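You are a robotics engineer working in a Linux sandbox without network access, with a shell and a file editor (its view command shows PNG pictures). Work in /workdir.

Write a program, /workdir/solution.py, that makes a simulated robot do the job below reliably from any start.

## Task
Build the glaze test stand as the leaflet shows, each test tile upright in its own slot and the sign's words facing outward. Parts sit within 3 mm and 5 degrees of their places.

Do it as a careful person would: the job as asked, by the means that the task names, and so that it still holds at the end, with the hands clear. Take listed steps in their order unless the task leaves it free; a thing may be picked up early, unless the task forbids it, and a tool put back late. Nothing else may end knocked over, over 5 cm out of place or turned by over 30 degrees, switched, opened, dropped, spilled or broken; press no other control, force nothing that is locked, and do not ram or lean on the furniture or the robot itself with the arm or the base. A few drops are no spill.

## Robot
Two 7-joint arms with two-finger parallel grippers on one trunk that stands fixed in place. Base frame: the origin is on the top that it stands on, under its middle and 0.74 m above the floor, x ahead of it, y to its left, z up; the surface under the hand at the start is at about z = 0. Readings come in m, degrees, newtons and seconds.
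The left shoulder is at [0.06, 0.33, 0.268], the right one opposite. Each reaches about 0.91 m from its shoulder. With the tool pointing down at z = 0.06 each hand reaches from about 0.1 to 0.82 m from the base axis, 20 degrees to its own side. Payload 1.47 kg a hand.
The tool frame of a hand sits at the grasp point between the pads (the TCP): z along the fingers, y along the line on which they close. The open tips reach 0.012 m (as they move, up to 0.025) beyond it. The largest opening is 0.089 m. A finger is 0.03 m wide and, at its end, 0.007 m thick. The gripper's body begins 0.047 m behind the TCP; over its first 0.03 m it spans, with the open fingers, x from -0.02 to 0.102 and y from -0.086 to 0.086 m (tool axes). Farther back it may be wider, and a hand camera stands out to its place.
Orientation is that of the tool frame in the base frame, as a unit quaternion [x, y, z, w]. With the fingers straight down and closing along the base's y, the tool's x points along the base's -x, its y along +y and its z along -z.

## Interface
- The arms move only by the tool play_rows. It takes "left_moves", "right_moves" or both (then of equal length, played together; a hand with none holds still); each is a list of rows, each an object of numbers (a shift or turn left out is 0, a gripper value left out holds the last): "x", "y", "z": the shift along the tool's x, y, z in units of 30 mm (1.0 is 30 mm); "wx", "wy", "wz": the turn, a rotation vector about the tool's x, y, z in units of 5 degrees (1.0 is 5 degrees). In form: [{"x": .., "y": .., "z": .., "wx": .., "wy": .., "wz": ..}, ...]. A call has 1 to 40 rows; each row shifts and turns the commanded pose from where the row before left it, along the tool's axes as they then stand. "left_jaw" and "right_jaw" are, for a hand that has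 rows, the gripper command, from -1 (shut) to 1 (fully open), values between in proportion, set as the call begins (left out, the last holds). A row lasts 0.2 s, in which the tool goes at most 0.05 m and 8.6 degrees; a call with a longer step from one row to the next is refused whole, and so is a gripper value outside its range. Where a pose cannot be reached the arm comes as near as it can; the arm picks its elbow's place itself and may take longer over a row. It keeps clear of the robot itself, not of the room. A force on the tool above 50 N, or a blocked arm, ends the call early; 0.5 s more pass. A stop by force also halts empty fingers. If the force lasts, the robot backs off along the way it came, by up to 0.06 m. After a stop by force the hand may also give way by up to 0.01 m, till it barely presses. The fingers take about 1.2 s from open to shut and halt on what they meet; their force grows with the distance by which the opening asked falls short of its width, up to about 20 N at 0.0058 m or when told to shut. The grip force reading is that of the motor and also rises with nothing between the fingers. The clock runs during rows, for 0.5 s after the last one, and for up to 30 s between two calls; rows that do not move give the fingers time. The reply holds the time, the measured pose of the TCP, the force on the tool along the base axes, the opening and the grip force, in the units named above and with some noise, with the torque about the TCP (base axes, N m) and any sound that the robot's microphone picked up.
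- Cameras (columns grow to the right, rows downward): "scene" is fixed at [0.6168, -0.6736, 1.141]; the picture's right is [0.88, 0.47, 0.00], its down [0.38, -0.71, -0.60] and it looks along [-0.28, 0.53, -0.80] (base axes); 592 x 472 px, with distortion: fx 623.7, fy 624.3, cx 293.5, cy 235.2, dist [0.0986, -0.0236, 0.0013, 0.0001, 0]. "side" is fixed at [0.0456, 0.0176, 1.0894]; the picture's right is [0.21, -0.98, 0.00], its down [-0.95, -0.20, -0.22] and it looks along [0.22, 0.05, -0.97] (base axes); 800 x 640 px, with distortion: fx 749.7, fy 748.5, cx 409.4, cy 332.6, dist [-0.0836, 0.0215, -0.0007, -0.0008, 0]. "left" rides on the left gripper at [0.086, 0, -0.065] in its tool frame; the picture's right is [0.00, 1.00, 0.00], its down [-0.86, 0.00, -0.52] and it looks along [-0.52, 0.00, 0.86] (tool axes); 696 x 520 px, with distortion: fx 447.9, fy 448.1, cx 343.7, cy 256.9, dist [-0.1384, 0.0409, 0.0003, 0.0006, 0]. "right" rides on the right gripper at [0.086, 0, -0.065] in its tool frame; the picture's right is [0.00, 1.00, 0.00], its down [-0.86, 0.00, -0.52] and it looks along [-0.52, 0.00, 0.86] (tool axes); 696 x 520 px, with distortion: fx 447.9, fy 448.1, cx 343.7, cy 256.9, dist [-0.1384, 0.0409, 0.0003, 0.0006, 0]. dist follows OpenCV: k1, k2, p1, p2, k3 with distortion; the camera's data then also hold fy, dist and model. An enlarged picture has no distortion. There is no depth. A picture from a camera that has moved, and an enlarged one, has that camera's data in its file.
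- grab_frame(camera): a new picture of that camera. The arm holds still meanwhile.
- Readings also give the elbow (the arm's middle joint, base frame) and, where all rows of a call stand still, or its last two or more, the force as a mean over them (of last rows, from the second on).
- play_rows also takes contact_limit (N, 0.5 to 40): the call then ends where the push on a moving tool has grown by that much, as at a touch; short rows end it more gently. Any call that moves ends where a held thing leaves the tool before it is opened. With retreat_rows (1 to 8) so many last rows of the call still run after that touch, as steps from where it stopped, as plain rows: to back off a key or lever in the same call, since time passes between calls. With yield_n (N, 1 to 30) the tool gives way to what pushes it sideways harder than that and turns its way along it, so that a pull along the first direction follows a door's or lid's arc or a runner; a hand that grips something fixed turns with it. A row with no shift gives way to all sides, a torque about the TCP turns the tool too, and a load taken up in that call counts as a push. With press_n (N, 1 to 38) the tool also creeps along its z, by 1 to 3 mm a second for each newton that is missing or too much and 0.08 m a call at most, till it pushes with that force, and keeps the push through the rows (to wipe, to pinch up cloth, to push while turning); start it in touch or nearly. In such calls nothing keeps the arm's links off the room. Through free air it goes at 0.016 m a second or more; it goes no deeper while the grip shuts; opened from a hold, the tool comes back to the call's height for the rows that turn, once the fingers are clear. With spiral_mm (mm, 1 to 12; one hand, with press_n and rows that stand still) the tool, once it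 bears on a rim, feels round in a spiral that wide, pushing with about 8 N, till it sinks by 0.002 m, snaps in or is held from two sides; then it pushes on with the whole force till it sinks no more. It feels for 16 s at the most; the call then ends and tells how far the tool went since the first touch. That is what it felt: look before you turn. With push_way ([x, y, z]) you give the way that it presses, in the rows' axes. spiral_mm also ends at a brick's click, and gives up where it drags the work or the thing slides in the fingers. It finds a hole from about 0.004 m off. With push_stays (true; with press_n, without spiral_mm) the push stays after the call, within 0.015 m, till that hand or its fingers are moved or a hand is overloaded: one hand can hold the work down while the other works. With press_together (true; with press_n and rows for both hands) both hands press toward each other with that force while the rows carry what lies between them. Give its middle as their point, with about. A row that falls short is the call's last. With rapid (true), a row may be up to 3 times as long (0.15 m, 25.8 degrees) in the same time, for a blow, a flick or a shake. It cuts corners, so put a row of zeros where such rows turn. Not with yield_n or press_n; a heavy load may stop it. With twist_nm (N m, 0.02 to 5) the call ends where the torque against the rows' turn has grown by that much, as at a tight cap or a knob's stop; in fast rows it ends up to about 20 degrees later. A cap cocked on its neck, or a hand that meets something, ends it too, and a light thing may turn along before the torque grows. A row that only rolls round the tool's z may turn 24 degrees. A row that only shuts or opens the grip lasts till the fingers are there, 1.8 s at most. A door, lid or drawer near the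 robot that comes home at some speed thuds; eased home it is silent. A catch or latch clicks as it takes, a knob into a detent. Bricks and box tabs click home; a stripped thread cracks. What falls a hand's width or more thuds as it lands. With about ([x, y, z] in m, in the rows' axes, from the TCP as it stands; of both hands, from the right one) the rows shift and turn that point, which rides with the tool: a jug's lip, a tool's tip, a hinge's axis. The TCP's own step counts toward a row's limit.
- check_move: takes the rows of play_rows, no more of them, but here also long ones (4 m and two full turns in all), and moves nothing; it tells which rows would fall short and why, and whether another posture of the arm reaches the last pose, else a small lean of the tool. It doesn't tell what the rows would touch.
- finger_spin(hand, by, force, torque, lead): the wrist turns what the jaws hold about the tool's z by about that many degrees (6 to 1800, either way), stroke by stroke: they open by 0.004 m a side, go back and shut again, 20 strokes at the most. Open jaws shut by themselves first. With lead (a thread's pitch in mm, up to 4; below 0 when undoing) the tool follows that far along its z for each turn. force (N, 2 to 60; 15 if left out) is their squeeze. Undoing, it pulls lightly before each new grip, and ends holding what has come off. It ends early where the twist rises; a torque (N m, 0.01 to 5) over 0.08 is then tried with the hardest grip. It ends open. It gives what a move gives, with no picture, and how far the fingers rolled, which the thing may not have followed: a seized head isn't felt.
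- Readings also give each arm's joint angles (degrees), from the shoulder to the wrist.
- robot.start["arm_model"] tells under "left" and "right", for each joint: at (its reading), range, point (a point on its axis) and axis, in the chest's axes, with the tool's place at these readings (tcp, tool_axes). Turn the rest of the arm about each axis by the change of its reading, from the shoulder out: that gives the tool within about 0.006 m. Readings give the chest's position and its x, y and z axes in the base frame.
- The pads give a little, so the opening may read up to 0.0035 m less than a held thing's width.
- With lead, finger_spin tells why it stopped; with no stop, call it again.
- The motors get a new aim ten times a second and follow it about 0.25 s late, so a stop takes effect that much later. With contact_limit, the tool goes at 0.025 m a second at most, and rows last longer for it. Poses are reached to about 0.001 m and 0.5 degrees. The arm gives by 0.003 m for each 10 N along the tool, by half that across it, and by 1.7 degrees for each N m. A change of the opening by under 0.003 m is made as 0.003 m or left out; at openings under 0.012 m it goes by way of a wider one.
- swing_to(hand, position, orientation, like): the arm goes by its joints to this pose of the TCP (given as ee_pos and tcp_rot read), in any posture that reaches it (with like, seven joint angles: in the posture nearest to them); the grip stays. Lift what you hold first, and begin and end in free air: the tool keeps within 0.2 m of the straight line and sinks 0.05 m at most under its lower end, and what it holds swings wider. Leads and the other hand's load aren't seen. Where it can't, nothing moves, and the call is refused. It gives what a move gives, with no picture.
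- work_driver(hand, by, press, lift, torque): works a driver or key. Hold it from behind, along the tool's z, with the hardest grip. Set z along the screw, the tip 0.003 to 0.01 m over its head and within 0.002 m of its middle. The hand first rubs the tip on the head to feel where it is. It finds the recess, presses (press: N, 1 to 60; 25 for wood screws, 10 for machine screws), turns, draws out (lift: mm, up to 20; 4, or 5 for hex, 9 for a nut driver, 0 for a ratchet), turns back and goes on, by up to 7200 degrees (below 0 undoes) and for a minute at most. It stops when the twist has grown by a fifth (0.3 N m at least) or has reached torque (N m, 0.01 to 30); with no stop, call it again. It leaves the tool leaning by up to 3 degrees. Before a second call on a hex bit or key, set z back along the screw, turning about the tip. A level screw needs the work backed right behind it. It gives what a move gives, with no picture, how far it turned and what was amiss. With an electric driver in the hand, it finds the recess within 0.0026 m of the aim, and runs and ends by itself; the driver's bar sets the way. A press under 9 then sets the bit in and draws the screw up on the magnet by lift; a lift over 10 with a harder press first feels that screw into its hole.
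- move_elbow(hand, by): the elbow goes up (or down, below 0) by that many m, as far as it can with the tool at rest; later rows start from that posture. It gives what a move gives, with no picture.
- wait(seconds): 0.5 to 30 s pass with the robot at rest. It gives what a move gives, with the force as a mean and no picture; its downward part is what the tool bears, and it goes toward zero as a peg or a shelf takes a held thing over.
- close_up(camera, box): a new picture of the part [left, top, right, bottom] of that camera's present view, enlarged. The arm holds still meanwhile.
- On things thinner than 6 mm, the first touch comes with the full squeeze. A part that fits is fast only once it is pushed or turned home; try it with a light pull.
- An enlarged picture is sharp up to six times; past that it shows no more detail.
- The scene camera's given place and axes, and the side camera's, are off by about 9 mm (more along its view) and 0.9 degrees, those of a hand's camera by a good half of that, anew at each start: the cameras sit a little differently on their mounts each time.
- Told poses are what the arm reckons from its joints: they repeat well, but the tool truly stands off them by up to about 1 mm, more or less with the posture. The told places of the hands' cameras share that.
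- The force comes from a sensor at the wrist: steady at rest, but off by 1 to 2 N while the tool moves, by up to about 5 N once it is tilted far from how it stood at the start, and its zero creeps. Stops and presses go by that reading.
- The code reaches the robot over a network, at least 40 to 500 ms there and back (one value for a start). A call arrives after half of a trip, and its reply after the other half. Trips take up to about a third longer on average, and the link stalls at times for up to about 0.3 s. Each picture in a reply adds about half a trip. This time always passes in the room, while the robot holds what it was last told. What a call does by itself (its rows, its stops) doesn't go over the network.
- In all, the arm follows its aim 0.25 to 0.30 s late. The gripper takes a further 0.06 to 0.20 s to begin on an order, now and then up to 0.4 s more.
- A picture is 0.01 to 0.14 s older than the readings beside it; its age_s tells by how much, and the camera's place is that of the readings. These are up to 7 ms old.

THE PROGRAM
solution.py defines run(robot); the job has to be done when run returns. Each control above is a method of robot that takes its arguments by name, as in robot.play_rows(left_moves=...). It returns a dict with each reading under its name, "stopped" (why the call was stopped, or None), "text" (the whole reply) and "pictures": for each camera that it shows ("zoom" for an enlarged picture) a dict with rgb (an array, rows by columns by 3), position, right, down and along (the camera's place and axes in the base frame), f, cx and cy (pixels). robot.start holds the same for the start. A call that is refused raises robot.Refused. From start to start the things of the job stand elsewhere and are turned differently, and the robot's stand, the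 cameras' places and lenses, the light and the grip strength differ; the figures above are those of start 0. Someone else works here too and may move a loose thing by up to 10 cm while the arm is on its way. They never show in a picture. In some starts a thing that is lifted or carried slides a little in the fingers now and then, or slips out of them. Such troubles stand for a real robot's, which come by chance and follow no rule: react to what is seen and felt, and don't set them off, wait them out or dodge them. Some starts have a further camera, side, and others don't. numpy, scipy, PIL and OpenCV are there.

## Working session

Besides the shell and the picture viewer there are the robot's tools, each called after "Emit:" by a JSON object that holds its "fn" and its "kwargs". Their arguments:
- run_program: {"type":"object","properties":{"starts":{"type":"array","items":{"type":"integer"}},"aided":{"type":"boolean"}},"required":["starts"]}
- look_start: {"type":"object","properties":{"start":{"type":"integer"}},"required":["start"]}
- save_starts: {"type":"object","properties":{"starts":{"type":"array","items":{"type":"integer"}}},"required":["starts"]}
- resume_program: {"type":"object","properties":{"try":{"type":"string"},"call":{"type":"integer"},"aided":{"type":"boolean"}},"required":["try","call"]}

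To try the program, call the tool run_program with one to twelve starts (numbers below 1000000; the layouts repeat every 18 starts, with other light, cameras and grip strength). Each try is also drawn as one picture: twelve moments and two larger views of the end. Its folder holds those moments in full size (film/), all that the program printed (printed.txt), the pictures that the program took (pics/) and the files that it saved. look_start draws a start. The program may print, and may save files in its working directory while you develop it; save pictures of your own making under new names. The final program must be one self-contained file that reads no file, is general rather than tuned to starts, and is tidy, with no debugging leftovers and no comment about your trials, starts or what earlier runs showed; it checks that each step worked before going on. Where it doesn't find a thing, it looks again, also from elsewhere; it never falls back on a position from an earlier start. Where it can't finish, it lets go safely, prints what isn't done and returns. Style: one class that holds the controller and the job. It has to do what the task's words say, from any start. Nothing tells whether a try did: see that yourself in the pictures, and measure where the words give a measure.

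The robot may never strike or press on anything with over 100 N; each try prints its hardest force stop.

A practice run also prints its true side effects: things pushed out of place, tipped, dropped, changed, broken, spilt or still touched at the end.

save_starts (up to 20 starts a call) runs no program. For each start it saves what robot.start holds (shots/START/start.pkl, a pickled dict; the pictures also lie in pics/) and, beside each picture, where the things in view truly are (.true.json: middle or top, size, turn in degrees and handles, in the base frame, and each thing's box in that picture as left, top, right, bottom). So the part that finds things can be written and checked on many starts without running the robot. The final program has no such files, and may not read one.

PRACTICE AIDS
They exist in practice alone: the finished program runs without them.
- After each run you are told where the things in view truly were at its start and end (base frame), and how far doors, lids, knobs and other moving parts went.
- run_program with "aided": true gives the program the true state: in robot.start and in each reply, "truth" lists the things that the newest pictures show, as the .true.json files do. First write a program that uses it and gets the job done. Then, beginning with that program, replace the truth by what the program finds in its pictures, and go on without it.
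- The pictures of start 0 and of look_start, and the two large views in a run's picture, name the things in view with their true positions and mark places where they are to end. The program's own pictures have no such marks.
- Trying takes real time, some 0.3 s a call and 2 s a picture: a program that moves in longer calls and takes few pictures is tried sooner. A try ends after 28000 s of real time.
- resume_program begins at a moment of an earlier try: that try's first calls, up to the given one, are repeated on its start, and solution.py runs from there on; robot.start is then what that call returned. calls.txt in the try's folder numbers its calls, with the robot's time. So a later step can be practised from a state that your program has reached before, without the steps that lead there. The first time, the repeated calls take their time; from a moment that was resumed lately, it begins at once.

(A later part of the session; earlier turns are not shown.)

```bash
cd /workdir && sed -n 1,330p src/e_job.py
```

```text
    # Moving among the parts

    def held(self, hand):
        return next((part for part in self.parts if part.hand == hand), None)

    def obstacles(self, ignore=()):
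        parts = [p for p in self.parts if p.known and p.hand is None and not any(p is q for q in ignore)]
        return np.concatenate([self.bodies(parts), self.table, self.fixtures])

    def clearance(self, tool, opening, load=None, obstacles=None):
        moving = solids(tool, gripper_boxes(opening))
        if load is not None:
            moving = np.concatenate([moving, solids(tool @ load.grip, SHAPES[load.kind].boxes)])
        return gap(moving, self.obstacles() if obstacles is None else obstacles)

    def travel(self, hand, goal, opening=None):
        """Takes a hand to a goal, by way of its resting place if the arm is twisted or gets stuck."""
        load = self.held(hand)
        if not self.park(OTHER[hand]):
            return False
        if not self.raise_elbow(hand) and load is None:
            self.park(hand)
        return (self.cross(hand, goal, opening)
                or self.held(hand) is load and self.park(hand) and self.cross(hand, goal, opening))

    def cross(self, hand, goal, opening=None):
        """Goes up, across at the lowest clear height, and down to the goal; goes back if it is stopped.

        A long load gets more room, since it may tilt in the fingers.
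        """
        start, load, extra = self.aim[hand], self.held(hand), 0
        if load is not None:
            opening, extra = None, 0.2 * np.abs(apply(load.grip, corners(SHAPES[load.kind].boxes))[:, 0]).max()
        width = max(self.opening(hand), opening or 0)
        tall = np.concatenate([self.fixtures, self.bodies([self.leaflet] * int(self.leaflet.known))])
        low = self.obstacles([self.leaflet])[:-len(self.fixtures)]
        bonus = max(10, 19 - min(self.clearance(pose, width, load, tall) for pose in (start, goal)))
        best = None
        for height in np.arange(min(start[2, 3], goal[2, 3], 435), 450, 15):
            a, b = (raised(pose, max(0, height - pose[2, 3])) for pose in (start, goal))
            room = min(min(self.clearance(raised(pose, -extra), width, load, low),
                           self.clearance(pose, width, load, tall) + bonus) for pose in [a] + self.path(hand, a, b, 20))
            if room > 6 and any(self.posture(hand, top) is None for top, end in ((a, start), (b, goal))
                                if top[2, 3] > end[2, 3]):
                room = 6
            if best is None or room > best[0] + 1:
                best = room, a, b
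            if room >= 18:
                break
        _, a, b = best
        if a[2, 3] > start[2, 3] + 1 and not self.move(hand, a):
            return False
        way = self.path(hand, a, b) + [b] + self.path(hand, b, goal) + [goal]
        if self.play(hand, way, opening):
            return True
        if self.held(hand) is load:
            reached = np.argmin([np.linalg.norm(between(self.aim[hand], pose)) for pose in way])
            self.play(hand, way[:reached][::-1] + [a])
        return False

    def parked(self, hand):
        return np.abs(between(self.aim[hand], RESTS[hand])).max() < 8

    def park(self, hand):
        """Takes an arm out of the other's way and puts its elbow upright again. True if it got there."""
        for _ in range(3):
            if self.parked(hand):
                break
            if not self.cross(hand, RESTS[hand]):
                if not self.move(hand, raised(self.aim[hand], max(0, 380 - self.aim[hand][2, 3]))):
                    inward = frame(*60 * unit(MEETING - self.aim[hand][:3, 3]))
                    self.move(hand, inward @ self.aim[hand], pace=5, contact_limit=4)
            if (abs(self.joints(hand)[2]) > 25 or not self.parked(hand)) and self.aim[hand][2, 3] > 300:
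                self.swing(hand, RESTS[hand])
        return self.parked(hand)

    # Planning

    def ease(self, hand, tool):
        """How easily the arm reaches a pose and the air above it, from 0 (not at all) to 3."""
        bend = 0
        for up in (0, 110):
            joints = self.posture(hand, raised(tool, up)) if slant(tool) < 42 else None
            if joints is None:
                return 0
            bend = max(bend, joints[3])
        return min(3, (179 - bend) / 4)

    def holds(self, part, failed):
        """Ways to hold the part, best first, or the one in which it is held."""
        if part.hand is not None:
            return [Record(hand=part.hand, pose=inverse(part.grip), width=part.width, cost=0, room=3)]
        holds, nearer = [], "left" if part.pose[1, 3] > -30 else "right"
        for hand, grasp in itertools.product(HANDS, GRASPS[part.kind]):
            cost = grasp.cost + 0.01 * slant(part.pose @ grasp.pose) + 0.5 * (hand != nearer)
            cost += sum(0.4 + (hold.pose is grasp.pose) for hold in failed if hold.hand == hand)
            holds.append(altered(grasp, hand=hand, cost=cost, room=None))
        return sorted(holds, key=lambda hold: hold.cost)

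    def room_to_pick(self, part, hold):
        """The free room round the hand as it takes this hold; also chooses how wide it opens."""
        if hold.room is None:
            tool, obstacles, hold.room = part.pose @ hold.pose, self.obstacles([part]), 0
            ease = self.ease(hold.hand, tool)
            if ease and self.clearance(tool, hold.width, None, obstacles) > -0.3:
                room = {slack: min(slack, *(self.clearance(backed(tool, up), hold.width + 2 * slack, None, obstacles)
                                            for up in (2, 25, 50, 80)))
                        for slack in np.minimum((5, 3.5, 2.5), (WIDEST - hold.width) / 2)}
                hold.slack = max(room, key=room.get)
                hold.room = min(room[hold.slack], ease)
        return hold.room

    def to_seats(self, part, seats, hold):
        """Plans that put the part from this hold into one of the seats."""
        obstacles = self.obstacles([part])
        liked, weight = {"side": (180, 0.8), "tile": (0, 0.35)}.get(part.kind, (-90 * SIDE[hold.hand], 0.35))
        for holder, seat in seats:
            tool = holder.pose @ seat @ hold.pose
            ease = self.ease(hold.hand, tool)
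            if not ease:
                continue
            room = min(self.clearance(raised(tool, up), hold.width + 5, None, obstacles) for up in (0, 25, 50))
            if room > (0.5 if part.hand is None else 0):
                eye = (raised(tool, 15) @ CAMERA_MOUNT)[:3, 3]
                cost = weight * (1 - np.cos(np.radians(heading(tool) - heading(holder.pose) - liked)))
                mouth = apply(holder.pose @ seat, (0, 0, 20))
                steepness = np.degrees(np.arcsin(unit(eye - mouth)[2]))
                cost += hidden(mouth[None], eye, obstacles)[0] + 0.05 * max(0, abs(steepness - 48) - 15)
                yield Record(merit=min(room, ease, hold.room) - cost, holder=holder, seat=seat,
                             act=partial(self.place, part, holder, seat))

    def spare_seats(self, part, seats):
        """Empty slots in the block or the setter from which the part can be moved to a seat."""
        shelf, slots = (self.setter, SETTER_SEATS) if part.kind == "tile" else (self.block, BLOCK_SEATS)
        taken = [other.pose for other in self.with_load(shelf)[1:]]
        for (kind, slot), turn in itertools.product(slots, (0, 180)):
            if kind != part.kind and (kind, part.kind) != ("side", "sign"):
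                continue
            slot = slot @ frame(yaw=turn + 90 * (kind != part.kind))
            if all(np.linalg.norm(between(pose, shelf.pose @ slot)[:3]) > 15 for pose in taken):
                before, (part.pose, part.hand) = (part.pose, part.hand), (shelf.pose @ slot, None)
                onward = self.best_plan(part, self.holds(part, []), partial(self.to_seats, part, seats))
                part.pose, part.hand = before
                if onward is not None and onward.merit > -1:
                    yield shelf, slot

    def takers(self, part, seats):
        """Holds from above for either hand; those that cannot reach a seat cost more."""
        for hand, grasp in itertools.product(HANDS, GRASPS[part.kind]):
            if slant(grasp.pose) < 42:
                hold = altered(grasp, hand=hand, room=3)
                merit = max((plan.merit for plan in self.to_seats(part, seats, hold)), default=-2)
                yield altered(hold, cost=hold.cost + 3 - merit)

    def to_other_hand(self, part, takers, hold):
        """The best plan that hands the part over from this hold, with the hands meeting in a V."""
        giving = np.concatenate([solids(hold.pose @ frame(z=-back), gripper_boxes(hold.width + 8)) for back in (0, 30)])
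        for taker in takers:
            left, right = (hold.pose, taker.pose) if hold.hand == "left" else (taker.pose, hold.pose)
            if taker.hand == hold.hand or abs(left[:3, 2] @ right[:3, 2]) > 0.55 or min(
                    self.clearance(taker.pose @ frame(z=-back), taker.width + 10, None, giving)
                    for back in (0, 20, 40, 70)) < 4:
                continue
            across, up = unit(right[:3, 2] - left[:3, 2]), -unit(right[:3, 2] + left[:3, 2])
            fork = np.eye(4)
            fork[:3] = np.c_[np.cross(across, up), across, up, (left[:3, 3] + right[:3, 3]) / 2]
            for yaw in (0, 20, -20):
                pose = frame(*MEETING, yaw) @ inverse(fork)
                if all(self.posture(way.hand, pose @ way.pose @ frame(z=-back)) is not None
                       for way in (hold, taker) for back in (0, 160)):
                    yield Record(merit=hold.room - taker.cost, act=partial(self.hand_over, part, taker, pose))
                    return

    def to_table(self, part, hold):
        yield Record(merit=hold.room, act=partial(self.lay_down, part))

    def best_plan(self, part, holds, plans_from):
        """Of all plans from these holds, the one with the most room and the least cost."""
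        best = None
        for hold in holds:
            if best is not None and 3 - hold.cost <= best.merit:
                break
            for plan in plans_from(hold) if self.room_to_pick(part, hold) > 0.5 else ():
                if best is None or plan.merit - hold.cost > best.merit:
                    best = altered(plan, hold=hold, merit=plan.merit - hold.cost)
        return best

    def plan(self, part, seats, failed):
        """Straight to a seat, or else by way of a spare slot, the other hand or the table."""
        best = partial(self.best_plan, part, self.holds(part, failed))
        return (best(partial(self.to_seats, part, seats))
                or best(partial(self.to_seats, part, list(self.spare_seats(part, seats))))
                or best(partial(self.to_other_hand, part, sorted(self.takers(part, seats), key=lambda t: t.cost)))
                or best(partial(self.to_table, part)))

    # Picking and placing

    def confirm(self, hand, part, spread):
        """Looks whether the part is still where it was, and refines its place."""
        root = self.root(part)
        view = self.look(hand, self.outline_of(root, part) if spread > 1 else self.outline_of(part), 25)
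        if self.track(view, root, spread) and root is not part:
            if self.fit([view], [part], (1, 1, 0, 0, 0, 1)).share < (0.45 if spread > 1 else 0.3):
                part.on, part.known, part.fallen = None, False, True
        return root.known and part.known

    def close_on(self, part, hold):
        """Shuts the fingers. True if they hold something of the right width."""
        self.set_jaw(hold.hand, 0)
        if abs(self.opening(hold.hand) + 0.5 - hold.width) > 2.5:
            self.set_jaw(hold.hand, hold.width + 8)
            return False
        miss = between(part.pose @ hold.pose, self.tool(hold.hand))
        part.hand, part.on, part.width, part.doubts = hold.hand, None, hold.width, 0
        part.grip = inverse(hold.pose @ step(miss * (1, 0, 1, 0, 1, 0)))
        return True

    def let_go(self, part):
        hand, part.hand = part.hand, None
        part.pose = self.tool(hand) @ part.grip
        self.set_jaw(hand, part.width + 7)
        self.move(hand, backed(self.aim[hand], 70), pace=10)

    def pick(self, part, hold):
        hand, tips = hold.hand, part.pose @ hold.pose @ frame(z=fingertip(hold.width))
        over = self.outline_of(part)[:, 2].max() - tips[2, 3] + 9
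        if not (self.travel(hand, backed(part.pose @ hold.pose, 105), WIDEST)
                and self.confirm(hand, part, 3)
                and self.move(hand, backed(part.pose @ hold.pose, min(over, 75)), pace=10,
                              opening=hold.width + 2 * hold.slack)
                and self.confirm(hand, part, 1)):
            return False
        goal = part.pose @ hold.pose
        self.move(hand, backed(goal, min(over, 75) - 4), goal, pace=4, contact_limit=4)
        if np.linalg.norm(between(goal, self.tool(hand))[:3]) > 2.5 or not self.close_on(part, hold):
            self.move(hand, backed(self.aim[hand], 80), pace=15)
            return False
        if not self.move(hand, raised(self.aim[hand], 25), pace=5, contact_limit=12) and part.hand is not None:
            self.let_go(part)
            return False
        return True

    def measure_grip(self, view, part):
        """Follows a small slide of the part in the fingers. False if it is not found there.

        The sign is seen edge on, which hardly shows its tilt.
        """
        if self.screened(view, part):
            return True
        if part.kind == "sign":
            share = self.fit_held(view, part, [part.pose], (1, 0.3, 0.7, 0.2, 0.3, 0.2))
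        else:
            slides = [raised(part.pose, -slide) for slide in (0, 4, 9, 18)]
            share = self.fit_held(view, part, slides, (2.5, 0.3, 3, 0.2, 4, 0.3))
        part.sure = share > 0.65 - 0.12 * part.doubts
        if part.sure:
            part.grip = inverse(view.tool) @ part.pose
        part.pose = view.tool @ part.grip
        return part.sure

    def measure(self, part, holder, seat, wide):
        """Looks at the held part and at its seat in one picture."""
        near = {"side": box(0, 0, 140, 80, 0, 86), "rail": box(0, 0, 120, 230, -30, 18),
                "tile": box(0, 0, 40, 100, 0, 30), "sign": box(0, 0, 50, 120, 0, 36)}[part.kind]
        part.pose = self.tool(part.hand) @ part.grip
        view = self.look(part.hand, np.r_[apply(holder.pose @ seat, corners([near])), self.outline_of(part)], 20)
        if not self.measure_grip(view, part) or wide and not self.track(view, self.root(holder), 3):
            return False
        spread = 1.0 if wide else 0.4
        self.fit([view], self.with_load(holder) if part.kind == "rail" else [holder],
                 (spread, spread, 0, 0, 0, spread / 3))
        return True

    def place(self, part, holder, seat):
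        """Lines the held part up over its seat, pushes it home and lets go once it is seen to be in."""
        hand = part.hand
        depth = 15 if part.kind == "rail" else SHAPES[holder.kind].boxes[0, 1, 2] - seat[2, 3]
        foot = corners(SHAPES[part.kind].boxes)
        foot = foot[foot[:, 2] == 0]

        def above(height):
            return raised(holder.pose @ seat, height) @ inverse(part.grip)

        def offsets():
            return apply(inverse(holder.pose @ seat) @ part.pose, foot) - foot

        def lower(height, pace):
            part.sure = self.move(hand, above(depth + height), above(depth + 3), pace=pace, contact_limit=4)
            return part.sure

        aside = 0 if part.kind == "tile" else 12
        hover = min((above(depth + 40) @ frame(y=y) for y in (-aside, aside)), key=lambda pose: np.hypot(*pose[:2, 3]))
        if not (self.travel(hand, hover) and self.measure(part, holder, seat, True)
                and any(self.to_seats(part, [(holder, seat)], self.holds(part, [])[0]))
                and lower(34, 5)):
            return
        for attempt in range(6):
            if not self.measure(part, holder, seat, False):
                return
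            if np.abs(offsets()[:, :2]).max() < (0.9 if part.kind == "rail" else 0.6) + 0.15 * attempt:
                break
            if not lower(9, 3):
                return
        start = frame(*NUDGES[part.jams % len(NUDGES)] * unit(self.aim[hand][:2, 0])) @ self.aim[hand]
        self.move(hand, start, raised(start, -offsets()[:, 2].min() - 1.5), pace=1.0, contact_limit=8)
        if part.hand is None:
            return
        part.pose = self.tool(hand) @ part.grip
        view = self.look(hand, self.outline_of(part), 30)
        if offsets()[:, 2].min() < 4 and self.measure_grip(view, part) and offsets()[:, 2].max() < depth - 4:
            self.let_go(part)
            self.check_seated(hand, part, holder, seat)
        else:
            part.jams += 1
            if part.jams % 3 == (1 if part.kind == "sign" else 2):
                part.sure = False
            self.move(hand, raised(self.aim[hand], depth + 15), pace=4)

    def sits_in(self, part, holder, seat):
        """Notes the part as seated if it is as good as there."""
        seated = altered(part, pose=holder.pose @ seat)
        if (np.linalg.norm(self.middle(part) - self.middle(seated)) < 4
                and np.linalg.norm(between(seated.pose, part.pose)[3:]) < 4.5):
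            part.pose, part.on, part.seat, part.fallen = seated.pose, holder, seat, False
        return part.on is holder

    def check_seated(self, hand, part, holder, seat):
        """Looks at the part from one side or another; if it is not in its seat, it counts as loose."""
        part.pose = holder.pose @ seat
        outline = np.r_[self.outline_of(part), apply(part.pose, corners([box(0, 0, 70, 110, 0, 20)]))]
```

```bash
cd /workdir && sed -n 330,520p src/e_job.py
```

```text
        outline = np.r_[self.outline_of(part), apply(part.pose, corners([box(0, 0, 70, 110, 0, 20)]))]
        yaws = [heading(self.aim[hand]) + turn for turn in (30, -30)] + [0, 50, -50, 180, 130, -130]
        chances = 3
        for view in self.views_of(self.middle(part), yaws, 220, 0, outline):
            self.track(view, self.root(holder), 2)
            part.pose = holder.pose @ seat
            fit = self.fit([view], [part], (1, 1, 3, 3, 3, 1))
            if fit.count > 30 and fit.share > 0.62 and self.sits_in(part, holder, seat):
                return
            part.pose = holder.pose @ seat
            chances -= fit.count > 30
            if not chances:
                break
        part.known, part.fallen = False, True

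    def hand_over(self, part, taker, pose):
        giver, hand = part.hand, taker.hand
        if not self.travel(giver, pose @ inverse(part.grip)):
            return
        part.pose = self.tool(giver) @ part.grip
        if not self.measure_grip(self.look(giver, self.outline_of(part), 30), part):
            return

        def approach(back, opening, spread):
            if not self.move(hand, part.pose @ taker.pose @ frame(z=-back), opening=opening, pace=20):
                return False
            view = self.look(hand, self.outline_of(part), 40)
            return self.fit([view], [part], [spread] * 6).share > 0.35

        self.set_jaw(hand, WIDEST)
        if (self.move(hand, part.pose @ taker.pose @ frame(z=-160))
                and approach(100, WIDEST, 3) and approach(62, taker.width + 10, 1.2)):
            goal, width = part.pose @ taker.pose, part.width
            if self.move(hand, goal @ frame(z=-56), goal, pace=4, contact_limit=4) and self.close_on(part, taker):
                self.set_jaw(giver, width + 8)
                hand = giver
        self.move(hand, self.aim[hand] @ frame(z=-150), pace=12)
        self.park(hand)

    def show(self, part):
        """Shows the held part to the other hand's camera: how it sits, and which way up it is."""
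        hand, other = part.hand, OTHER[part.hand]
        side = SIDE[other]
        part.doubts += 1
        goals = [frame(*MEETING, roll=-side * tilt) @ frame(yaw=yaw) @ DOWN
                 for tilt in (0, 55) for yaw in range(0, 360, 15)]
        marked = part.kind in ("tile", "sign")
        goal = max((goal for goal in goals if self.posture(hand, goal) is not None),
                   key=lambda goal: marked * side * (goal @ part.grip)[1, 0] + abs(goal[1, 1]))
        self.move(hand, raised(self.aim[hand], np.clip(260 - self.aim[hand][2, 3], 0, 120)))
        if part.hand is None or not self.travel(hand, goal):
            return
        pads, held = self.pads(part), self.tool(hand) @ part.grip
        part.pose = held
        goal = self.viewpoint(other, self.middle(part), 260, 90 * side, -59)
        if self.posture(other, goal) is not None and self.move(other, goal, opening=WIDEST):
            outline = apply(inverse(pads), self.outline_of(part))
            reach, slide = np.linalg.norm(outline, axis=1).max(), max(8, -outline[:, 2].min())
            view = self.look(other, apply(pads, corners([box(0, 0, 2 * reach, 0, -0.5 * reach, reach + slide)])))
            poses = [about(pads, frame(z=z, pitch=pitch)) @ pose
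                     for pose in (self.flips(part) if part.kind == "sign" else [held])
                     for z in np.arange(0, slide + 5, 12) for pitch in range(-75, 76, 15)]
            if self.fit_held(view, part, poses, (5, 0, 5, 0, 6, 0)) > 0.4:
                part.sure = not marked or self.orient([view], part)
                part.grip = inverse(self.tool(hand)) @ part.pose
            part.pose = self.tool(hand) @ part.grip
        self.park(other)

    def lay_down(self, part):
        """Sets the held part down on a free spot of the table, on the face that is lowest."""
        hand = part.hand
        up = -part.grip[2, :3]
        axis = np.eye(3)[np.abs(up).argmax()] * np.sign(up[np.abs(up).argmax()])
        turn = np.cross(DOWN[:3, :3] @ part.grip[:3, :3] @ axis, Z)
        tool = step(np.r_[0, 0, 0, unit(turn) * np.degrees(np.arcsin(np.linalg.norm(turn)))]) @ DOWN
        tool = raised(tool, -apply(tool @ part.grip, corners(SHAPES[part.kind].boxes))[:, 2].min())
        spots = sorted(itertools.product(range(220, 461, 30), range(-480, 481, 40)),
                       key=lambda spot: np.hypot(*(spot - self.plinth.pose[:2, 3])))
        obstacles = np.delete(self.obstacles(), -1 - len(self.fixtures), 0)
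        for room, spot, yaw in itertools.product((29, 10), spots, (180, 90, 270, 135, 225)):
            goal = frame(*spot, 0, yaw) @ tool
            if self.clearance(goal, WIDEST, part, obstacles) > room and self.posture(hand, goal) is not None:
                if self.travel(hand, raised(goal, 60)):
                    if self.move(hand, raised(goal, 8), pace=5, contact_limit=4):
                        self.move(hand, raised(goal, -8), pace=1, contact_limit=4)
                    break
                if part.hand is None:
                    break
        if part.hand is not None:
            self.let_go(part)
            part.known, part.fallen = False, True

    # The job

    def prepare(self):
        """Calibrates the cameras and finds and names all the parts."""
        for hand in HANDS:
            self.move(hand, raised(self.aim[hand], 400 - self.aim[hand][2, 3]), opening=WIDEST)
        for hand in HANDS:
            self.swing(hand, RESTS[hand])
        views = []
        for hand, y in (("right", -230), ("left", 230)):
            for x, tilt in ((540, 45), (480, 40), (600, 50)):
                goal = self.viewpoint(hand, (x, y, 0), 520, 180, tilt)
                view = self.swing(hand, goal) and self.move(hand, goal) and self.calibrate(hand)
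                if view:
                    views.append(altered(view, pose=view.tool @ self.mount[hand]))
                    break
            else:
                raise RuntimeError(f"the {hand} camera could not be calibrated")
            self.swing(hand, RESTS[hand])
        self.find_leaflet(views)
        for holder, seats in ((self.block, BLOCK_SEATS), (self.setter, SETTER_SEATS)):
            for kind, seat in seats:
                self.add(kind, holder, seat)
        rails = [self.add("rail") for _ in RAIL_SEATS]
        if not self.survey([self.plinth, self.block, self.setter, *rails]):
            raise RuntimeError("not all parts were found")
        self.level_camera("left")
        self.level_camera("right")
        if not self.read_glazes():
            raise RuntimeError("the tiles' colours could not be read")
        sign = next(part for part in self.parts if part.kind == "sign")
        sign.sure = self.read_sign(sign)

    def transfer(self, part, holder, seat):
        """Brings a part into its seat, from whatever state it is in. True once it sits there."""
        seats = [(holder, seat @ frame(yaw=turn)) for turn in ((0, 180) if part.kind in ("rail", "tile") else (0,))]
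        failed, part.jams = [], 0
        for _ in range(24):
            if part.on is holder:
                return True
            lost = next((root for root in (self.root(holder), self.root(part)) if not root.known), None)
            if lost is not None:
                if not (self.search(lost) if lost.fallen else self.survey([lost])):
                    break
                if lost is part and part.sure and any(self.sits_in(part, *seat) for seat in seats):
                    return True
            elif part.hand is None or part.sure:
                plan = self.plan(part, seats, failed)
                if plan is None:
                    break
                if part.hand is not None:
                    plan.act()
                elif not self.pick(part, plan.hold) and self.root(part).known:
                    failed.append(plan.hold)
            elif part.doubts < 5:
                self.show(part)
            else:
                self.lay_down(part)
        if part.hand is not None:
            self.lay_down(part)
        return part.on is holder

    def build(self):
        """Follows the leaflet: the sides, the rails, the tiles from the back row to the front, the sign."""
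        self.prepare()
        sides, rails = ([part for part in self.parts if part.kind == kind] for kind in ("side", "rail"))
        named = {part.name: part for part in self.parts}
        for part, seat in zip(sides + rails, SIDE_SEATS + RAIL_SEATS):
            if not self.transfer(part, self.plinth, seat):
                raise RuntimeError(f"a {part.name} could not be put in")
            self.undone.remove(part.name)
        steps = []
        for rail, row in list(zip(rails, ROWS))[::-1]:
            turn = frame(yaw=0 if (inverse(self.plinth.pose) @ rail.pose)[0, 0] > 0 else 180)
            steps += [(named[f"{glaze} tile"], rail, turn @ seat) for glaze, seat in zip(row, TILE_SEATS)]
        for part, holder, seat in steps + [(named["sign"], self.plinth, SIGN_SEAT)]:
            if self.transfer(part, holder, seat):
                self.undone.remove(part.name)

    def work(self):
        """Builds as far as it can, and ends with the hands empty and clear."""
        try:
            self.build()
        except (RuntimeError, self.robot.Refused) as trouble:
            print("Stopped:", trouble)
        for hand in HANDS:
            self.aim[hand] = self.tool(hand)
            if self.held(hand) is not None:
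                self.lay_down(self.held(hand))
            self.park(hand)
        print("Not in place: " + ", ".join(self.undone) if self.undone else "The stand is built.")


def run(robot):
    StandBuilder(robot).work()
```

```bash
cd /workdir && cat src/c_see.py
```

```text
    # Cameras

    def look(self, hand, points=None, margin=12):
        """A picture from a hand camera, enlarged to the given points."""
        lens = self.lens[hand]
        size = np.array(lens["rgb"].shape[1::-1])
        low, high = np.zeros(2), size
        if points is not None:
            local = apply(inverse(self.tool(hand) @ self.mount[hand]), points)
            rays = np.clip(local[:, :2] / np.maximum(local[:, 2:], 1.0), -1.0, 1.0)
            squared = (rays ** 2).sum(1, keepdims=True)
            rays *= 1 + lens["dist"][0] * squared + lens["dist"][1] * squared ** 2
            pixels = np.clip(lens["f"] * rays + (lens["cx"], lens["cy"]), 0, size)
            extent = size * np.clip(((np.ptp(pixels, axis=0) + 2 * margin) / size).max(), 1 / 6, 1)
            low = np.clip((pixels.min(0) + pixels.max(0) - extent) / 2, 0, size - extent)
            high = low + extent
        reply = self.robot.close_up(camera=hand, box=[int(v) for v in (*low, *high)])
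        picture = reply["pictures"]["zoom"]
        told = np.eye(4)
        axes = np.stack([picture[key] for key in ("right", "down", "along")], 1)
        told[:3, :3] = Rotation.from_matrix(axes).as_matrix()
        told[:3, 3] = 1000 * np.array(picture["position"])
        tool = self.aim[hand] = told @ inverse(CAMERA_MOUNT)
        for part in self.parts:
            if part.hand == hand:
                part.pose = tool @ part.grip
        other = OTHER[hand]
        hands = np.concatenate([solids(tool, np.delete(gripper_boxes(self.opening(hand)), 2, 0)),
                                solids(self.tool(other), gripper_boxes(self.opening(other)))])
        return Record(image=cv2.GaussianBlur(picture["rgb"].astype(np.float32), (0, 0), 0.7),
                      f=picture["f"], centre=np.array([picture["cx"], picture["cy"]]),
                      pose=tool @ self.mount[hand], tool=tool, hands=hands, scene=self.parts)

    def bodies(self, parts):
        return np.concatenate([np.zeros((0, 5, 3))]
                              + [solids(part.pose, SHAPES[part.kind].boxes) for part in parts])

    def in_sight(self, view, points, parts):
        """Which of these points on the parts the picture shows."""
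        own = self.bodies(parts)
        own[:, 4] -= 0.05
        others = [p for p in view.scene if p.known and not any(p is q for q in parts)]
        others = np.concatenate([self.bodies(others), view.hands])
        others[:, 4] += 1.0
        pixels = project(view, points)
        seen = ((pixels > 4) & (pixels < np.array(view.image.shape[1::-1]) - 5)).all(1)
        seen[seen] = ~hidden(points[seen], view.pose[:3, 3], np.concatenate([own, others]))
        return seen

    def visible_edges(self, view, parts, most=None):
        """Points on the parts' edges that the picture shows, and the edges' directions in it.

        With most, they are thinned to that many, such that short edges count like long ones.
        """
        found = []
        for number, part in enumerate(parts):
            model = SHAPES[part.kind]
            points = apply(part.pose, model.points)
            ways, outward = model.ways @ part.pose[:3, :3].T, model.outward @ part.pose[:3, :3].T
            across = np.cross(ways, unit(points - view.pose[:3, 3]))
            facing = (unit(across) * outward).sum(1)
            bulge = unit(across) * (np.sign(facing) * model.radii)[:, None]
            usable = ((model.radii == 0) | (np.abs(facing) > 0.707)) & (np.linalg.norm(across, axis=1) > 0.25)
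            found.append(np.c_[points + bulge, model.spacing * ways, bulge, model.edges + 1000 * number][usable])
        found = np.concatenate(found)
        found = found[self.in_sight(view, found[:, :3] + 0.5 * found[:, 6:9], parts)]
        points = found[:, :3]
        ways = project(view, points + found[:, 3:6]) - project(view, points)
        if most is None:
            return points, unit(ways)
        _, first, edge, count = np.unique(found[:, 9], return_index=True, return_inverse=True, return_counts=True)
        rate = np.minimum(np.linalg.norm(ways, axis=1) / 5, 10 / count[edge])
        rank = np.arange(len(points)) - first[edge]
        keep = np.nonzero(np.round((rank + 1) * rate) > np.round(rank * rate))[0]
        if len(keep) > most:
            keep = keep[np.linspace(0, len(keep) - 1, most).astype(int)]
        return points[keep], unit(ways[keep])

    def screened(self, view, part):
        """Whether other parts hide much of this one, or too little of it shows anyway."""
        seen, unscreened = (len(self.visible_edges(v, [part], 500)[0]) for v in (view, altered(view, scene=[])))
        return seen < max(16, 0.7 * unscreened)

    def edge_clues(self, view, parts, base, spread, reach, most):
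        """For points on the parts' edges: how they shift in the picture as the pose changes,
        and the offsets and strengths of the picture's edges near them."""
        points, along = self.visible_edges(view, parts, most)
        if len(points) < 5:
            return np.zeros((0, 6)), np.zeros((0, 5)), np.zeros((0, 5))
        pixels, normal = project(view, points), along[:, ::-1] * (1, -1)
        slopes = np.stack([((project(view, apply(about(base, step(change)), points)) - pixels) * normal).sum(1) * 100
                           for change in np.diag(spread) / 100], 1)
        if reach is None:
            reach = np.clip(2.5 * np.percentile(np.linalg.norm(slopes, axis=1), 90), 8, 160)
        stride = max(0.5, reach / 60)
        image = view.image if stride < 1 else cv2.GaussianBlur(view.image, (0, 0), 0.6 * stride)
        offsets = np.arange(-reach - 2 * stride, reach + 2.1 * stride, stride)
        across = pixels[:, None] + offsets[:, None] * normal[:, None]
        profile = np.mean([sample(image, across + k * max(1.0, stride) * along[:, None])
                           for k in (-3, -1.5, 0, 1.5, 3)], 0)
        span = max(1, round(1 / stride))
        change = np.linalg.norm(profile[:, 2 * span:] - profile[:, :-2 * span], axis=2)
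        contrast = change / (profile[:, span:-span].mean(2) + 40)
        before, here, after = change[:, :-2], change[:, 1:-1], change[:, 2:]
        peaks = np.where((here >= before) & (here > after), contrast[:, 1:-1], 0)
        fine = np.clip(0.5 * (before - after) / (before - 2 * here + after - 1e-6), -0.5, 0.5)
        best = np.argsort(-peaks, axis=1)[:, :5]
        offsets = np.take_along_axis(offsets[span + 1:-span - 1] + stride * fine, best, 1)
        peaks = np.take_along_axis(peaks, best, 1) ** 2
        return slopes, offsets, peaks / (peaks + 0.08 ** 2)

    def fit(self, views, parts, spread, base=None):
        """Moves the parts as one until their edges meet those in the pictures.

        spread is the uncertainty of shift and turn in the axes of base (by default level ones
        at the first part's middle). Returns the count of visible edge points and the share of
        them that were found.
        """
        base = frame(*self.middle(parts[0])) if base is None else base
        local = [inverse(base) @ part.pose for part in parts]
        spread, total = np.array(spread, float), np.zeros(6)
        for reach, tries, most in ((None, 150, 220), (8.0, 1, 500), (4.0, 1, 500)):
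            clues = [self.edge_clues(view, parts, base, spread, reach, most) for view in views]
            slopes, offsets, strengths = (np.concatenate(c) for c in zip(*clues))
            if len(slopes) < 12:
                return Record(share=0.0, count=0)
            guesses = self.random.normal(size=(tries, 6)) * np.linspace(0, 1.5, tries)[:, None]
            widest = max(2.0, np.abs(offsets).max() / 12)
            for width in np.geomspace(widest, max(1.0, widest / 6), 7):
                misses = offsets - (guesses @ slopes.T)[..., None]
                weights = strengths * np.exp(-0.5 * (misses / width) ** 2)
                nearest = weights.argmax(2)[..., None]
                weights, misses = (np.take_along_axis(v, nearest, 2)[..., 0] for v in (weights, misses))
                weighted = weights[:, None] * slopes.T / width ** 2
                pull = (weighted @ misses[..., None])[..., 0] - guesses - total
                guesses += np.linalg.solve(weighted @ slopes + np.eye(6), pull[..., None])[..., 0]
            best = (weights.sum(1) - 0.5 * ((guesses + total) ** 2).sum(1)).argmax()
            total += guesses[best]
            base = base @ step(guesses[best] * spread)
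            for part, pose in zip(parts, local):
                part.pose = base @ pose
        return Record(share=weights[best].mean(), count=len(slopes))

    def pads(self, part):
        return self.tool(part.hand) @ frame(z=fingertip(part.width) - 9)

    def fit_held(self, view, part, poses, spread):
        """Fits a held part from each pose, keeps the best match between the pads and returns its share."""
        pads, fits = self.pads(part), []
        for pose in poses:
            part.pose = pose
            fit = self.fit([view], [part], spread, pads)
            if fit.count and gap(solids(pads, [box(0, 0, 26, 1, -25, 9)]), self.bodies([part])) < 0:
                fits.append(altered(fit, pose=part.pose))
        best = max(fits, key=lambda fit: fit.count * (fit.share - 0.5), default=Record(share=0, pose=poses[0]))
        part.pose = best.pose
        return best.share

    def track(self, view, part, spread):
        """Refines where a part stands with its load; its place is unknown if the picture disagrees."""
        group = self.with_load(part)
        for member in group[1:]:
            member.pose = member.on.pose @ member.seat
        least = 0.3 if part.fallen else 0.58 if part.kind == "rail" else 0.4
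        part.known = self.fit([view], group, (spread, spread, 0, 0, 0, spread / 2)).share > least
        return part.known

    def viewpoint(self, hand, point, distance, yaw, tilt):
        """The tool pose from which the camera looks at a point."""
        camera = frame(yaw=yaw, pitch=tilt) @ DOWN @ self.mount[hand]
        camera[:3, 3] = np.array(point) - distance * camera[:3, 2]
        return camera @ inverse(self.mount[hand])

    def fit_fingers(self, views, mount, spread):
        fingers = Record(kind="fingers", pose=np.eye(4))
        fit = self.fit([altered(bare(view), pose=mount) for view in views], [fingers], spread, mount)
        return fit.share, inverse(fingers.pose) @ mount

    def calibrate(self, hand):
        """Finds how the camera sits on the hand from the outlines of the open fingers."""
        view = self.look(hand)
        fits = [self.fit_fingers([view], CAMERA_MOUNT @ frame(z=z), (4, 4, 4, 0.3, 0.3, 0.5))
                for z in (0, 7, -7, 14, -14, 21, -21)]
        self.mount[hand] = max(fits, key=lambda fit: fit[0])[1]
        tips = [corners([box(0, y, 30, 16, -16, 13)]) for y in (-52, 52)]
        views = [self.look(hand, apply(self.tool(hand), points)) for points in tips]
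        share, self.mount[hand] = self.fit_fingers(views, self.mount[hand], (1, 1, 1, 0.5, 0.5, 0.5))
        return view if share > 0.65 else None

    def level_camera(self, hand):
        """Removes the tilt left in the camera's mount: it shifts the plinth opposite ways
        when seen from opposite sides."""
        plinth, seen = self.plinth, []
        for yaw in (180, 0):
            goal = self.viewpoint(hand, plinth.pose[:3, 3], 400, yaw, 25)
            if self.posture(hand, goal) is None or not self.travel(hand, goal):
                return
            view = self.look(hand, self.outline_of(plinth))
            if self.fit([view], [plinth], (4, 4, 0, 0, 0, 1)).share < 0.5:
                return
            seen.append(plinth.pose)
        middle = seen[0] @ step(between(*seen) / 2)
        plinth.pose = middle
        if self.fit([view], [plinth], (0, 0, 0, 0.4, 0.4, 0), view.tool).share > 0.5:
            self.mount[hand] = inverse(view.tool) @ middle @ inverse(plinth.pose) @ view.pose
        plinth.pose = middle

    def outline_of(self, *parts):
        return np.concatenate([apply(part.pose, corners(SHAPES[part.kind].boxes)) for part in parts])

    def middle(self, part):
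        return self.outline_of(part).mean(0)

    def colour(self, view, part, points):
        """A list with the logarithm of the middle colour at these points, empty if they are hidden."""
        points = apply(part.pose, points)
        points = points[self.in_sight(view, points, [part])]
        if len(points) < 6:
            return []
        return [np.log(np.median(sample(view.image, project(view, points)), axis=0).ravel() + 8)]
```

```bash
cd /workdir && cat src/d_find.py; cat mk.sh; cat drops.py; cat summ.sh
```

```text
    # Finding things

    def add(self, kind, on=None, seat=None):
        pose = np.eye(4) if on is None else on.pose @ seat
        part = Record(kind=kind, name=kind, pose=pose, on=on, seat=seat, hand=None,
                      known=False, fallen=False, sure=True)
        self.parts.append(part)
        return part

    def with_load(self, part):
        """A part and all that stands on it."""
        return [part] + [top for p in self.parts if p.on is part for top in self.with_load(p)]

    def root(self, part):
        return part if part.on is None else self.root(part.on)

    def relocate(self, parts, pose):
        change = pose @ inverse(parts[0].pose)
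        for part in parts:
            part.pose = change @ part.pose

    def likely_places(self, view, kind, count):
        """Where on the table the edges of a flat part's top match the picture best."""
        top, cell, half = SHAPES[kind].top, 2.0, 230
        eye, along = view.pose[:3, 3], view.pose[:3, 2]
        middle = eye + along * (top[0, 2] - eye[2]) / along[2]
        extent = (np.abs(top[:, :2]).max(0) / cell).astype(int) + 2
        kernels = np.zeros((2, *(2 * extent[::-1] + 1)), np.float32)
        for edge in top:
            a, b = (tuple(int(v) for v in np.round(end / cell + extent)) for end in (edge[:2], edge[3:5]))
            cv2.line(kernels[int(a[1] == b[1])], a, b, 1.0)
        kernels /= kernels.sum((1, 2), keepdims=True) + kernels.sum() / 2
        cells = np.array([[cell, 0, -cell * half], [0, cell, -cell * half], [0, 0, 0], [0, 0, 1]])
        found = []
        for yaw in range(0, 180, 3):
            plane = frame(*middle, yaw)
            flat = warped(view.image, lens_matrix(view) @ (inverse(view.pose) @ plane)[:3] @ cells, 2 * half)
            match = sum(cv2.filter2D(marks, -1, kernel) for marks, kernel in zip(edge_maps(flat, 2), kernels))
            for _ in range(3):
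                _, score, _, (i, j) = cv2.minMaxLoc(match)
                found.append((score, plane @ frame((i - half) * cell, (j - half) * cell, -middle[2])))
                cv2.circle(match, (i, j), 6, 0.0, -1)
        places = []
        for _, pose in sorted(found, key=lambda item: -item[0]):
            offsets = [between(pose, other) for other in places]
            if all(np.linalg.norm(o[:2]) > 10 or abs((o[5] + 90) % 180 - 90) > 7 for o in offsets):
                places.append(pose)
                if len(places) == count:
                    break
        return places

    def find(self, view, part, places):
        """Tries a part and its load at these places on the table and keeps the best match."""
        group, before = self.with_load(part), part.pose
        for member in group:
            member.known = False
        others = self.bodies([p for p in self.parts if p.known and p.hand is None])
        best = 0.0, before
        for place, turn in itertools.product(places, (0,) if part.kind == "rail" else (0, 180)):
            self.relocate(group, place @ frame(yaw=turn))
            swapped = part.kind == "setter" and (inverse(before) @ part.pose)[0, 0] < 0
            if swapped or gap(self.bodies([part]), others) < -5:
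                continue
            share = self.fit([view], group, (3, 3, 0, 0, 0, 2)).share
            share *= self.in_sight(view, apply(part.pose, SHAPES[part.kind].top[:, :3]), [part]).mean() ** 0.5
            if share > best[0]:
                best = share, part.pose
        found = best[0] > 0.5
        self.relocate(group, best[1] if found else before)
        for member in group:
            member.known = found
        return found

    def find_leaflet(self, views):
        """The leaflet is an obstacle: a sheet that is brighter than all around its outline."""
        model = SHAPES["leaflet"]
        inward = 7 * np.cross(unit(np.array([-265.0, 0, 135])), model.ways)
        inward *= np.sign(((model.points.mean(0) - model.points) * inward).sum(1))[:, None]
        pairs = np.stack([model.points + inward, model.points - inward])[:, ::2]
        guesses = self.random.uniform((380, -450, -35), (700, 450, 35), (20000, 3))
        for spread in (1.0, 0.5, 0.25, 0.0):
            turn = np.exp(1j * np.radians(guesses[:, 2, None, None]))
            flat = (pairs[..., 0] + 1j * pairs[..., 1]) * turn + (guesses[:, :2] @ (1, 1j))[:, None, None]
            points = np.stack([flat.real, flat.imag, np.broadcast_to(pairs[..., 2], flat.shape)], -1)
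            scores = 0
            for view in views:
                light, pixels = view.image.min(2), project(view, points)
                inside = ((pixels > 0) & (pixels < light.shape[::-1])).all((1, 3))
                values = sample(light, pixels) / np.median(light)
                scores += (inside * np.clip(values[:, 0] - np.maximum(values[:, 1], 1), -0.3, 0.3)).sum(1)
            best = guesses[np.argsort(-scores)[:60]]
            guesses = best.repeat(60, 0) + spread * self.random.normal(0, (8, 15, 2), (3600, 3))
        self.leaflet.pose = frame(*best[0, :2], 0, best[0, 2])
        self.leaflet.known = scores.max() > 3

    def survey(self, wanted):
        """Looks over the table from one place after another until all these are found."""
        for hand, x, y in LOOKOUTS:
            missing = [part for part in wanted if not part.known]
            if not missing:
                break
            goal = self.viewpoint(hand, (x, y, 0), 520, 180, 15)
            if self.posture(hand, goal) is not None and self.travel(hand, goal, WIDEST):
                view = self.look(hand)
                places = {kind: self.likely_places(view, kind, 12 if kind == "rail" else 6)
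                          for kind in {part.kind for part in missing}}
                for part in missing:
                    self.find(view, part, places[part.kind])
        return all(part.known for part in wanted)

    def views_of(self, point, yaws, distance, tilt, outline=None):
        """Slanted pictures of a point, from each of these sides that is in reach."""
        for yaw in yaws:
            for hand in sorted(HANDS if point[1] > 0 else HANDS[::-1], key=self.parked):
                goal = self.viewpoint(hand, point, distance, yaw, tilt)
                if (self.posture(hand, goal) is not None and self.clearance(goal, WIDEST) > 20
                        and self.travel(hand, goal, WIDEST)):
                    yield self.look(hand, outline)
                    break

    def views_of_holder(self, holder, point, turns):
        for turn in turns:
            outline = self.outline_of(*self.with_load(holder))
            for view in self.views_of(apply(holder.pose, point), [heading(holder.pose) + turn], 330, -5, outline):
                if self.track(view, holder, 4):
                    yield view
                else:
                    self.survey([holder])

    def read_glazes(self):
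        """Names the tiles by how their colours stand to each other."""
        tiles = [part for part in self.parts if part.kind == "tile"]
        faces = [(x, y, z) for x in (-4, 4) for y in range(-12, 13, 4) for z in range(36, 53, 4)]
        seen = [[] for _ in tiles]
        for view in self.views_of_holder(self.setter, (0, 0, 15), (0, 180, 40, -40, 140, -140) * 2):
            for tile, colours in zip(tiles, seen):
                colours += self.colour(view, tile, faces)
            if all(seen):
                colours = np.array([np.mean(colours, 0) for colours in seen])
                misses = contrasts(colours)[:, None] - contrasts(np.log(list(GLAZES.values())))
                costs = ((misses - 0.5 * misses.mean(2, keepdims=True)) ** 2).sum(2)
                for tile, k in zip(tiles, linear_sum_assignment(costs)[1]):
                    tile.name = f"{list(GLAZES)[k]} tile"
                return True
        return False

    def read_sign(self, sign):
        """Turns the frame of the sign in the block so that its pale label lies on the front."""
        face = [(x, y, z) for x in (-3, 3) for y in range(-42, 43, 3) for z in range(14, 34, 2)]
        board = [(x, y, 15) for x in (-80, -58) for y in range(-45, 46, 5)]
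        for view in self.views_of_holder(self.block, (-50, 0, 15), (180, 0, 150, -150, 30, -30)):
            colours = self.colour(view, sign, face) + self.colour(view, self.block, board)
            if len(colours) == 2:
                pale = colours[0][2] - colours[1][2] > -0.3
                if pale != (apply(inverse(sign.pose), view.pose[:3, 3])[0] < 0):
                    sign.pose, sign.seat = sign.pose @ frame(yaw=180), sign.seat @ frame(yaw=180)
                return True
        return False

    # Finding what has fallen

    def edge_bins(self, view, parts, most=None):
        """Visible edge points, and which of eight directions lies across each."""
        points, along = self.visible_edges(view, parts, most)
        return points, np.round(np.arctan2(along[:, 0], -along[:, 1]) * 8 / np.pi).astype(int) % 8

    def fresh_edges(self, view):
        """Edge maps of a picture in which the known things count little."""
        maps = np.array(edge_maps(view.image, 8))
        points, bins = self.edge_bins(view, [part for part in self.parts if part.known])
        columns, rows = project(view, points).round().astype(int).T
        explained, covered = np.zeros_like(maps), np.zeros_like(maps[0])
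        for shift in (-1, 0, 1):
            explained[(bins + shift) % 8, rows, columns] = 0.8
        for solid in np.concatenate([view.hands, self.bodies([self.leaflet] * int(self.leaflet.known))]):
            points = solid[0] + corners([(-solid[4], solid[4])]) @ solid[1:4]
            if points[:, 2].max() < view.pose[2, 3] - 20:
                cv2.fillConvexPoly(covered, cv2.convexHull(project(view, points).astype(np.int32)), 1.0)
        kernel = np.ones((5, 5), np.uint8)
        return np.array([cv2.dilate(marks * (1 - cv2.dilate(np.maximum(known, covered), kernel)), kernel[:3, :3])
                         for marks, known in zip(maps, explained)]) - 0.3

    def evidence(self, views, part):
        """For each visible edge point of the part: how well the fresh edges bear it out."""
        found = []
        for view in views:
            points, bins = self.edge_bins(view, [part], 400)
            columns, rows = project(view, points).round().astype(int).T
            found += list(view.edges[bins, rows, columns])
        return np.array(found or [-1])

    def tumbled(self, kind):
        """A chance pose in which a part may come to rest, with its middle over the origin."""
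        outline = corners(SHAPES[kind].boxes)
        odds = np.tile(np.ptp(outline, axis=0), 2) ** -0.75
        face = self.random.choice(6, p=odds / odds.sum())
        tilt = self.random.uniform(-45, 45, 2) * (self.random.random(2) < 0.4)
        pose = frame(0, 0, 0, self.random.uniform(0, 360), *tilt)
        pose[:3, :3] = pose[:3, :3] @ np.roll(np.diag((1, 1, 1) if face < 3 else (1, -1, -1)), face + 1, 1)
        outline = apply(pose, outline)
        return frame(*-outline.mean(0)[:2], self.random.choice((0, 16, 16, 45, 90)) - outline[:, 2].min()) @ pose

    def sightings(self, view, spot, part, count):
        """The poses round a spot in which the part's edges best match an overhead picture's."""
        reach, found = 80, []
        maps = np.pad(view.edges, ((0, 0), (reach, reach), (reach, reach)))
        for _ in range(2000):
            part.pose = frame(*spot[:2]) @ self.tumbled(part.kind)
            points, bins = self.edge_bins(bare(view), [part], 400)
            stride = len(points) // 48 + 1
            cells = (project(view, points[::stride]) / 2).round().astype(int).clip(0, view.edges.shape[1])
            match = np.zeros((2 * reach, 2 * reach), np.float32)
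            for k, (i, j) in zip(bins[::stride], cells):
                match += maps[k, j:j + 2 * reach, i:i + 2 * reach]
            _, score, _, (i, j) = cv2.minMaxLoc(match)
            scale = 2 * (1 - self.middle(part)[2] / view.f)
            found.append((stride * score, frame((i - reach) * scale, (reach - j) * scale) @ part.pose))
        return [pose for _, pose in sorted(found, key=lambda item: -item[0])[:count]]

    def likely_poses(self, views, spot, part, count):
        """Sightings from each picture, moved along the line of sight to suit the others."""
        views = [overhead(view, spot, 560) for view in views]
        for view in views:
            view.edges = np.array([cv2.GaussianBlur(marks, (0, 0), 1.0)[::2, ::2] for marks in self.fresh_edges(view)])
        found = []
        for view in views:
            for pose in self.sightings(view, spot, part, 80):
                part.pose = pose
                ray = view.pose[:3, 3] - self.middle(part)
                shifts = (np.arange(0, 130, 2.5) - self.outline_of(part)[:, 2].min())[:, None] * ray / ray[2]
                scores = np.zeros(len(shifts))
                for other in views:
                    points, bins = self.edge_bins(bare(other), [part], 400)
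                    cells = (project(other, points + shifts[:, None]) / 2).round().astype(int)
                    cells = cells.clip(0, other.edges.shape[1] - 1)
                    scores += other.edges[bins, cells[..., 1], cells[..., 0]].sum(1)
                found.append((scores.max(), frame(*shifts[scores.argmax()]) @ pose))
        poses = []
        for _, pose in sorted(found, key=lambda item: -item[0]):
            if all(np.abs(between(pose, other)).max() > 6 for other in poses):
                poses.append(pose)
        return poses[:count]

    def best_sighting(self, views, part, poses, spread):
        """Fits the part from each pose and keeps the one that the pictures and gravity bear out best.

        It has to touch something, and only an upright part may sink into it, as into a slot.
        """
        for view in views:
            view.edges = self.fresh_edges(view)
        fits, obstacles = [], self.obstacles([part])
        for pose in poses:
            part.pose = pose
            self.fit(views, [part], spread)
            evidence, air = self.evidence(views, part), gap(self.bodies([part]), obstacles)
            if air < 0 and part.pose[2, 2] > 0.9:
                air = min(0, gap(solids(raised(part.pose, 13), SHAPES[part.kind].boxes), obstacles))
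            fits.append(Record(score=evidence.sum() - 2 * max(0, abs(air) - 2), share=evidence.mean(), pose=part.pose))
        best = max(fits, key=lambda fit: fit.score)
        part.pose = best.pose
        return best

    def settle(self, views, part):
        """Lays a part quite flat on what is under it, if it nearly lies so."""
        up = part.pose[2, :3]
        if np.abs(up).max() < np.cos(np.radians(4)):
            return
        turn = np.degrees(np.cross(part.pose[:3, :3] @ up.round(), Z))
        part.pose = about(frame(*self.middle(part)), step(np.r_[0, 0, 0, turn])) @ part.pose
        near = np.array([solid for solid in self.obstacles([part]) if gap(self.bodies([part]), solid[None]) < 4])
        if len(near):
            lift = min(near[:, 0, 2] + near[:, 4, 2] - self.outline_of(part)[:, 2].min(), key=abs)
            part.pose = raised(part.pose, lift if abs(lift) < 3 else 0)
        self.fit(views, [part], (1, 1, 0, 0, 0, 1))

    def flips(self, part):
        """The part's pose and those that fill the same box."""
        pivot = part.pose @ frame(z=SHAPES[part.kind].boxes[0, 1, 2] / 2)
        turns = {"side": [], "rail": [frame(pitch=a) for a in (90, 180, 270)], "tile": [frame(roll=180)],
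                 "sign": [frame(roll=180), frame(pitch=180), frame(yaw=180)]}[part.kind]
        return [about(pivot, turn) @ part.pose for turn in [np.eye(4)] + turns]

    def orient(self, views, part):
        """Turns the frame of a tile or the sign so that its bare foot is down and the label in front.

        False if the pictures do not tell.
        """
        depth, width, height = SHAPES[part.kind].boxes[0, 1] * (1, 0.8, 1)
        steps = {-1: [[], []], 1: [[], []]}
        for view, side in itertools.product(views, steps):
            low, middle, high = (
                self.colour(view, part, list(itertools.product([side * depth], np.linspace(-width, width, 15),
                                                               share * height + np.arange(-2, 3, 2))))
                for share in (0.17, 0.5, 0.83))
            for found, end in zip(steps[side], (low, high)):
                if middle and end:
                    change = end[0] - middle[0]
                    found.append(np.linalg.norm(change - 0.6 * change.mean()))
        side = max(steps, key=lambda side: max(sum(steps[side], [-1])))
        low, high = (np.mean(found or [0.15]) for found in steps[side])
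        sure = any(steps[side]) and max(low, high) > (0.3 if part.kind == "sign" else 0)
        if high > low + 0.1 * (not sure):
            part.pose = self.flips(part)[1]
        if part.kind == "sign" and sure == (side > 0):
            part.pose = part.pose @ frame(yaw=180)
        return sure

    def search(self, part):
        """Looks for a loose part round the place where it was last seen, then farther off."""
        last, yaws = part.pose, itertools.cycle((45, -45, 180, 90, -135, 0, 135, -90))

        def three_views(point, distance):
            return list(itertools.islice(self.views_of(point, itertools.islice(yaws, 8), distance, 3), 3))

        for x, y, distance, least in SEARCHES:
            spot = np.r_[last[:2, 3] + (x, y), 20]
            views = three_views(spot, distance)
            if len(views) < 2:
                continue
            poses = self.likely_poses(views, spot, part, 16) + [raised(last, -fall) for fall in range(0, 65, 8)]
            if self.best_sighting(views, part, poses, (3, 3, 3, 6, 6, 4)).score < 0:
                continue
            views = three_views(self.middle(part), 240) + views[:2]
            poses = [raised(pose, -fall) for pose in self.flips(part) for fall in (0, 7, 14)]
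            if self.best_sighting(views, part, poses, (2, 2, 2, 4, 4, 3)).score > least:
                self.settle(views, part)
                part.sure = part.kind in ("side", "rail") or self.orient(views, part)
                part.known = True
                return True
        part.pose = last
        return False

#!/bin/bash
cd /workdir
cat src/a_head.py src/b_arm.py src/c_see.py src/d_find.py src/e_job.py > final.py
cat final.py devtools.py devrec.py devrun.py $1 > solution.py
python3 -m py_compile solution.py
DROPS.update(tile=0.22, side=.3, rail=.25, sign=.7, rows=(5,32), seed=0)
#!/bin/bash
for d in /workdir/runs/$1_start*; do echo -n "== $(basename $d) "; awk '{ if ($3=="PLAN") {p=1; printf " %s", substr($4,1,3)} else if ($3=="RESULT") {if ($NF!="seated") printf "(%s%s)", $NF, $1; else printf "."} else if ($3=="LOST"||$3=="INJECT"||$3=="LAID"||$3=="GAVEUP") printf "<%s%s>", $3, $1; else if ($3=="SEARCH"||$3=="HANDED"||$3=="SHOWN") printf "<%s%s>", substr($3,1,4), ($0 ~ /True.*(up|$)/ && ($5=="True"||$6=="True")) ? "" : "-NO" $1; else if ($3=="find") {if (p) printf "<find %s>", $4} else if ($3=="STOP" && $5!="stopped") printf "<short%s>", $1 }' $d/log.txt; echo " | $(tail -1 $d/printed.txt)"; done
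```

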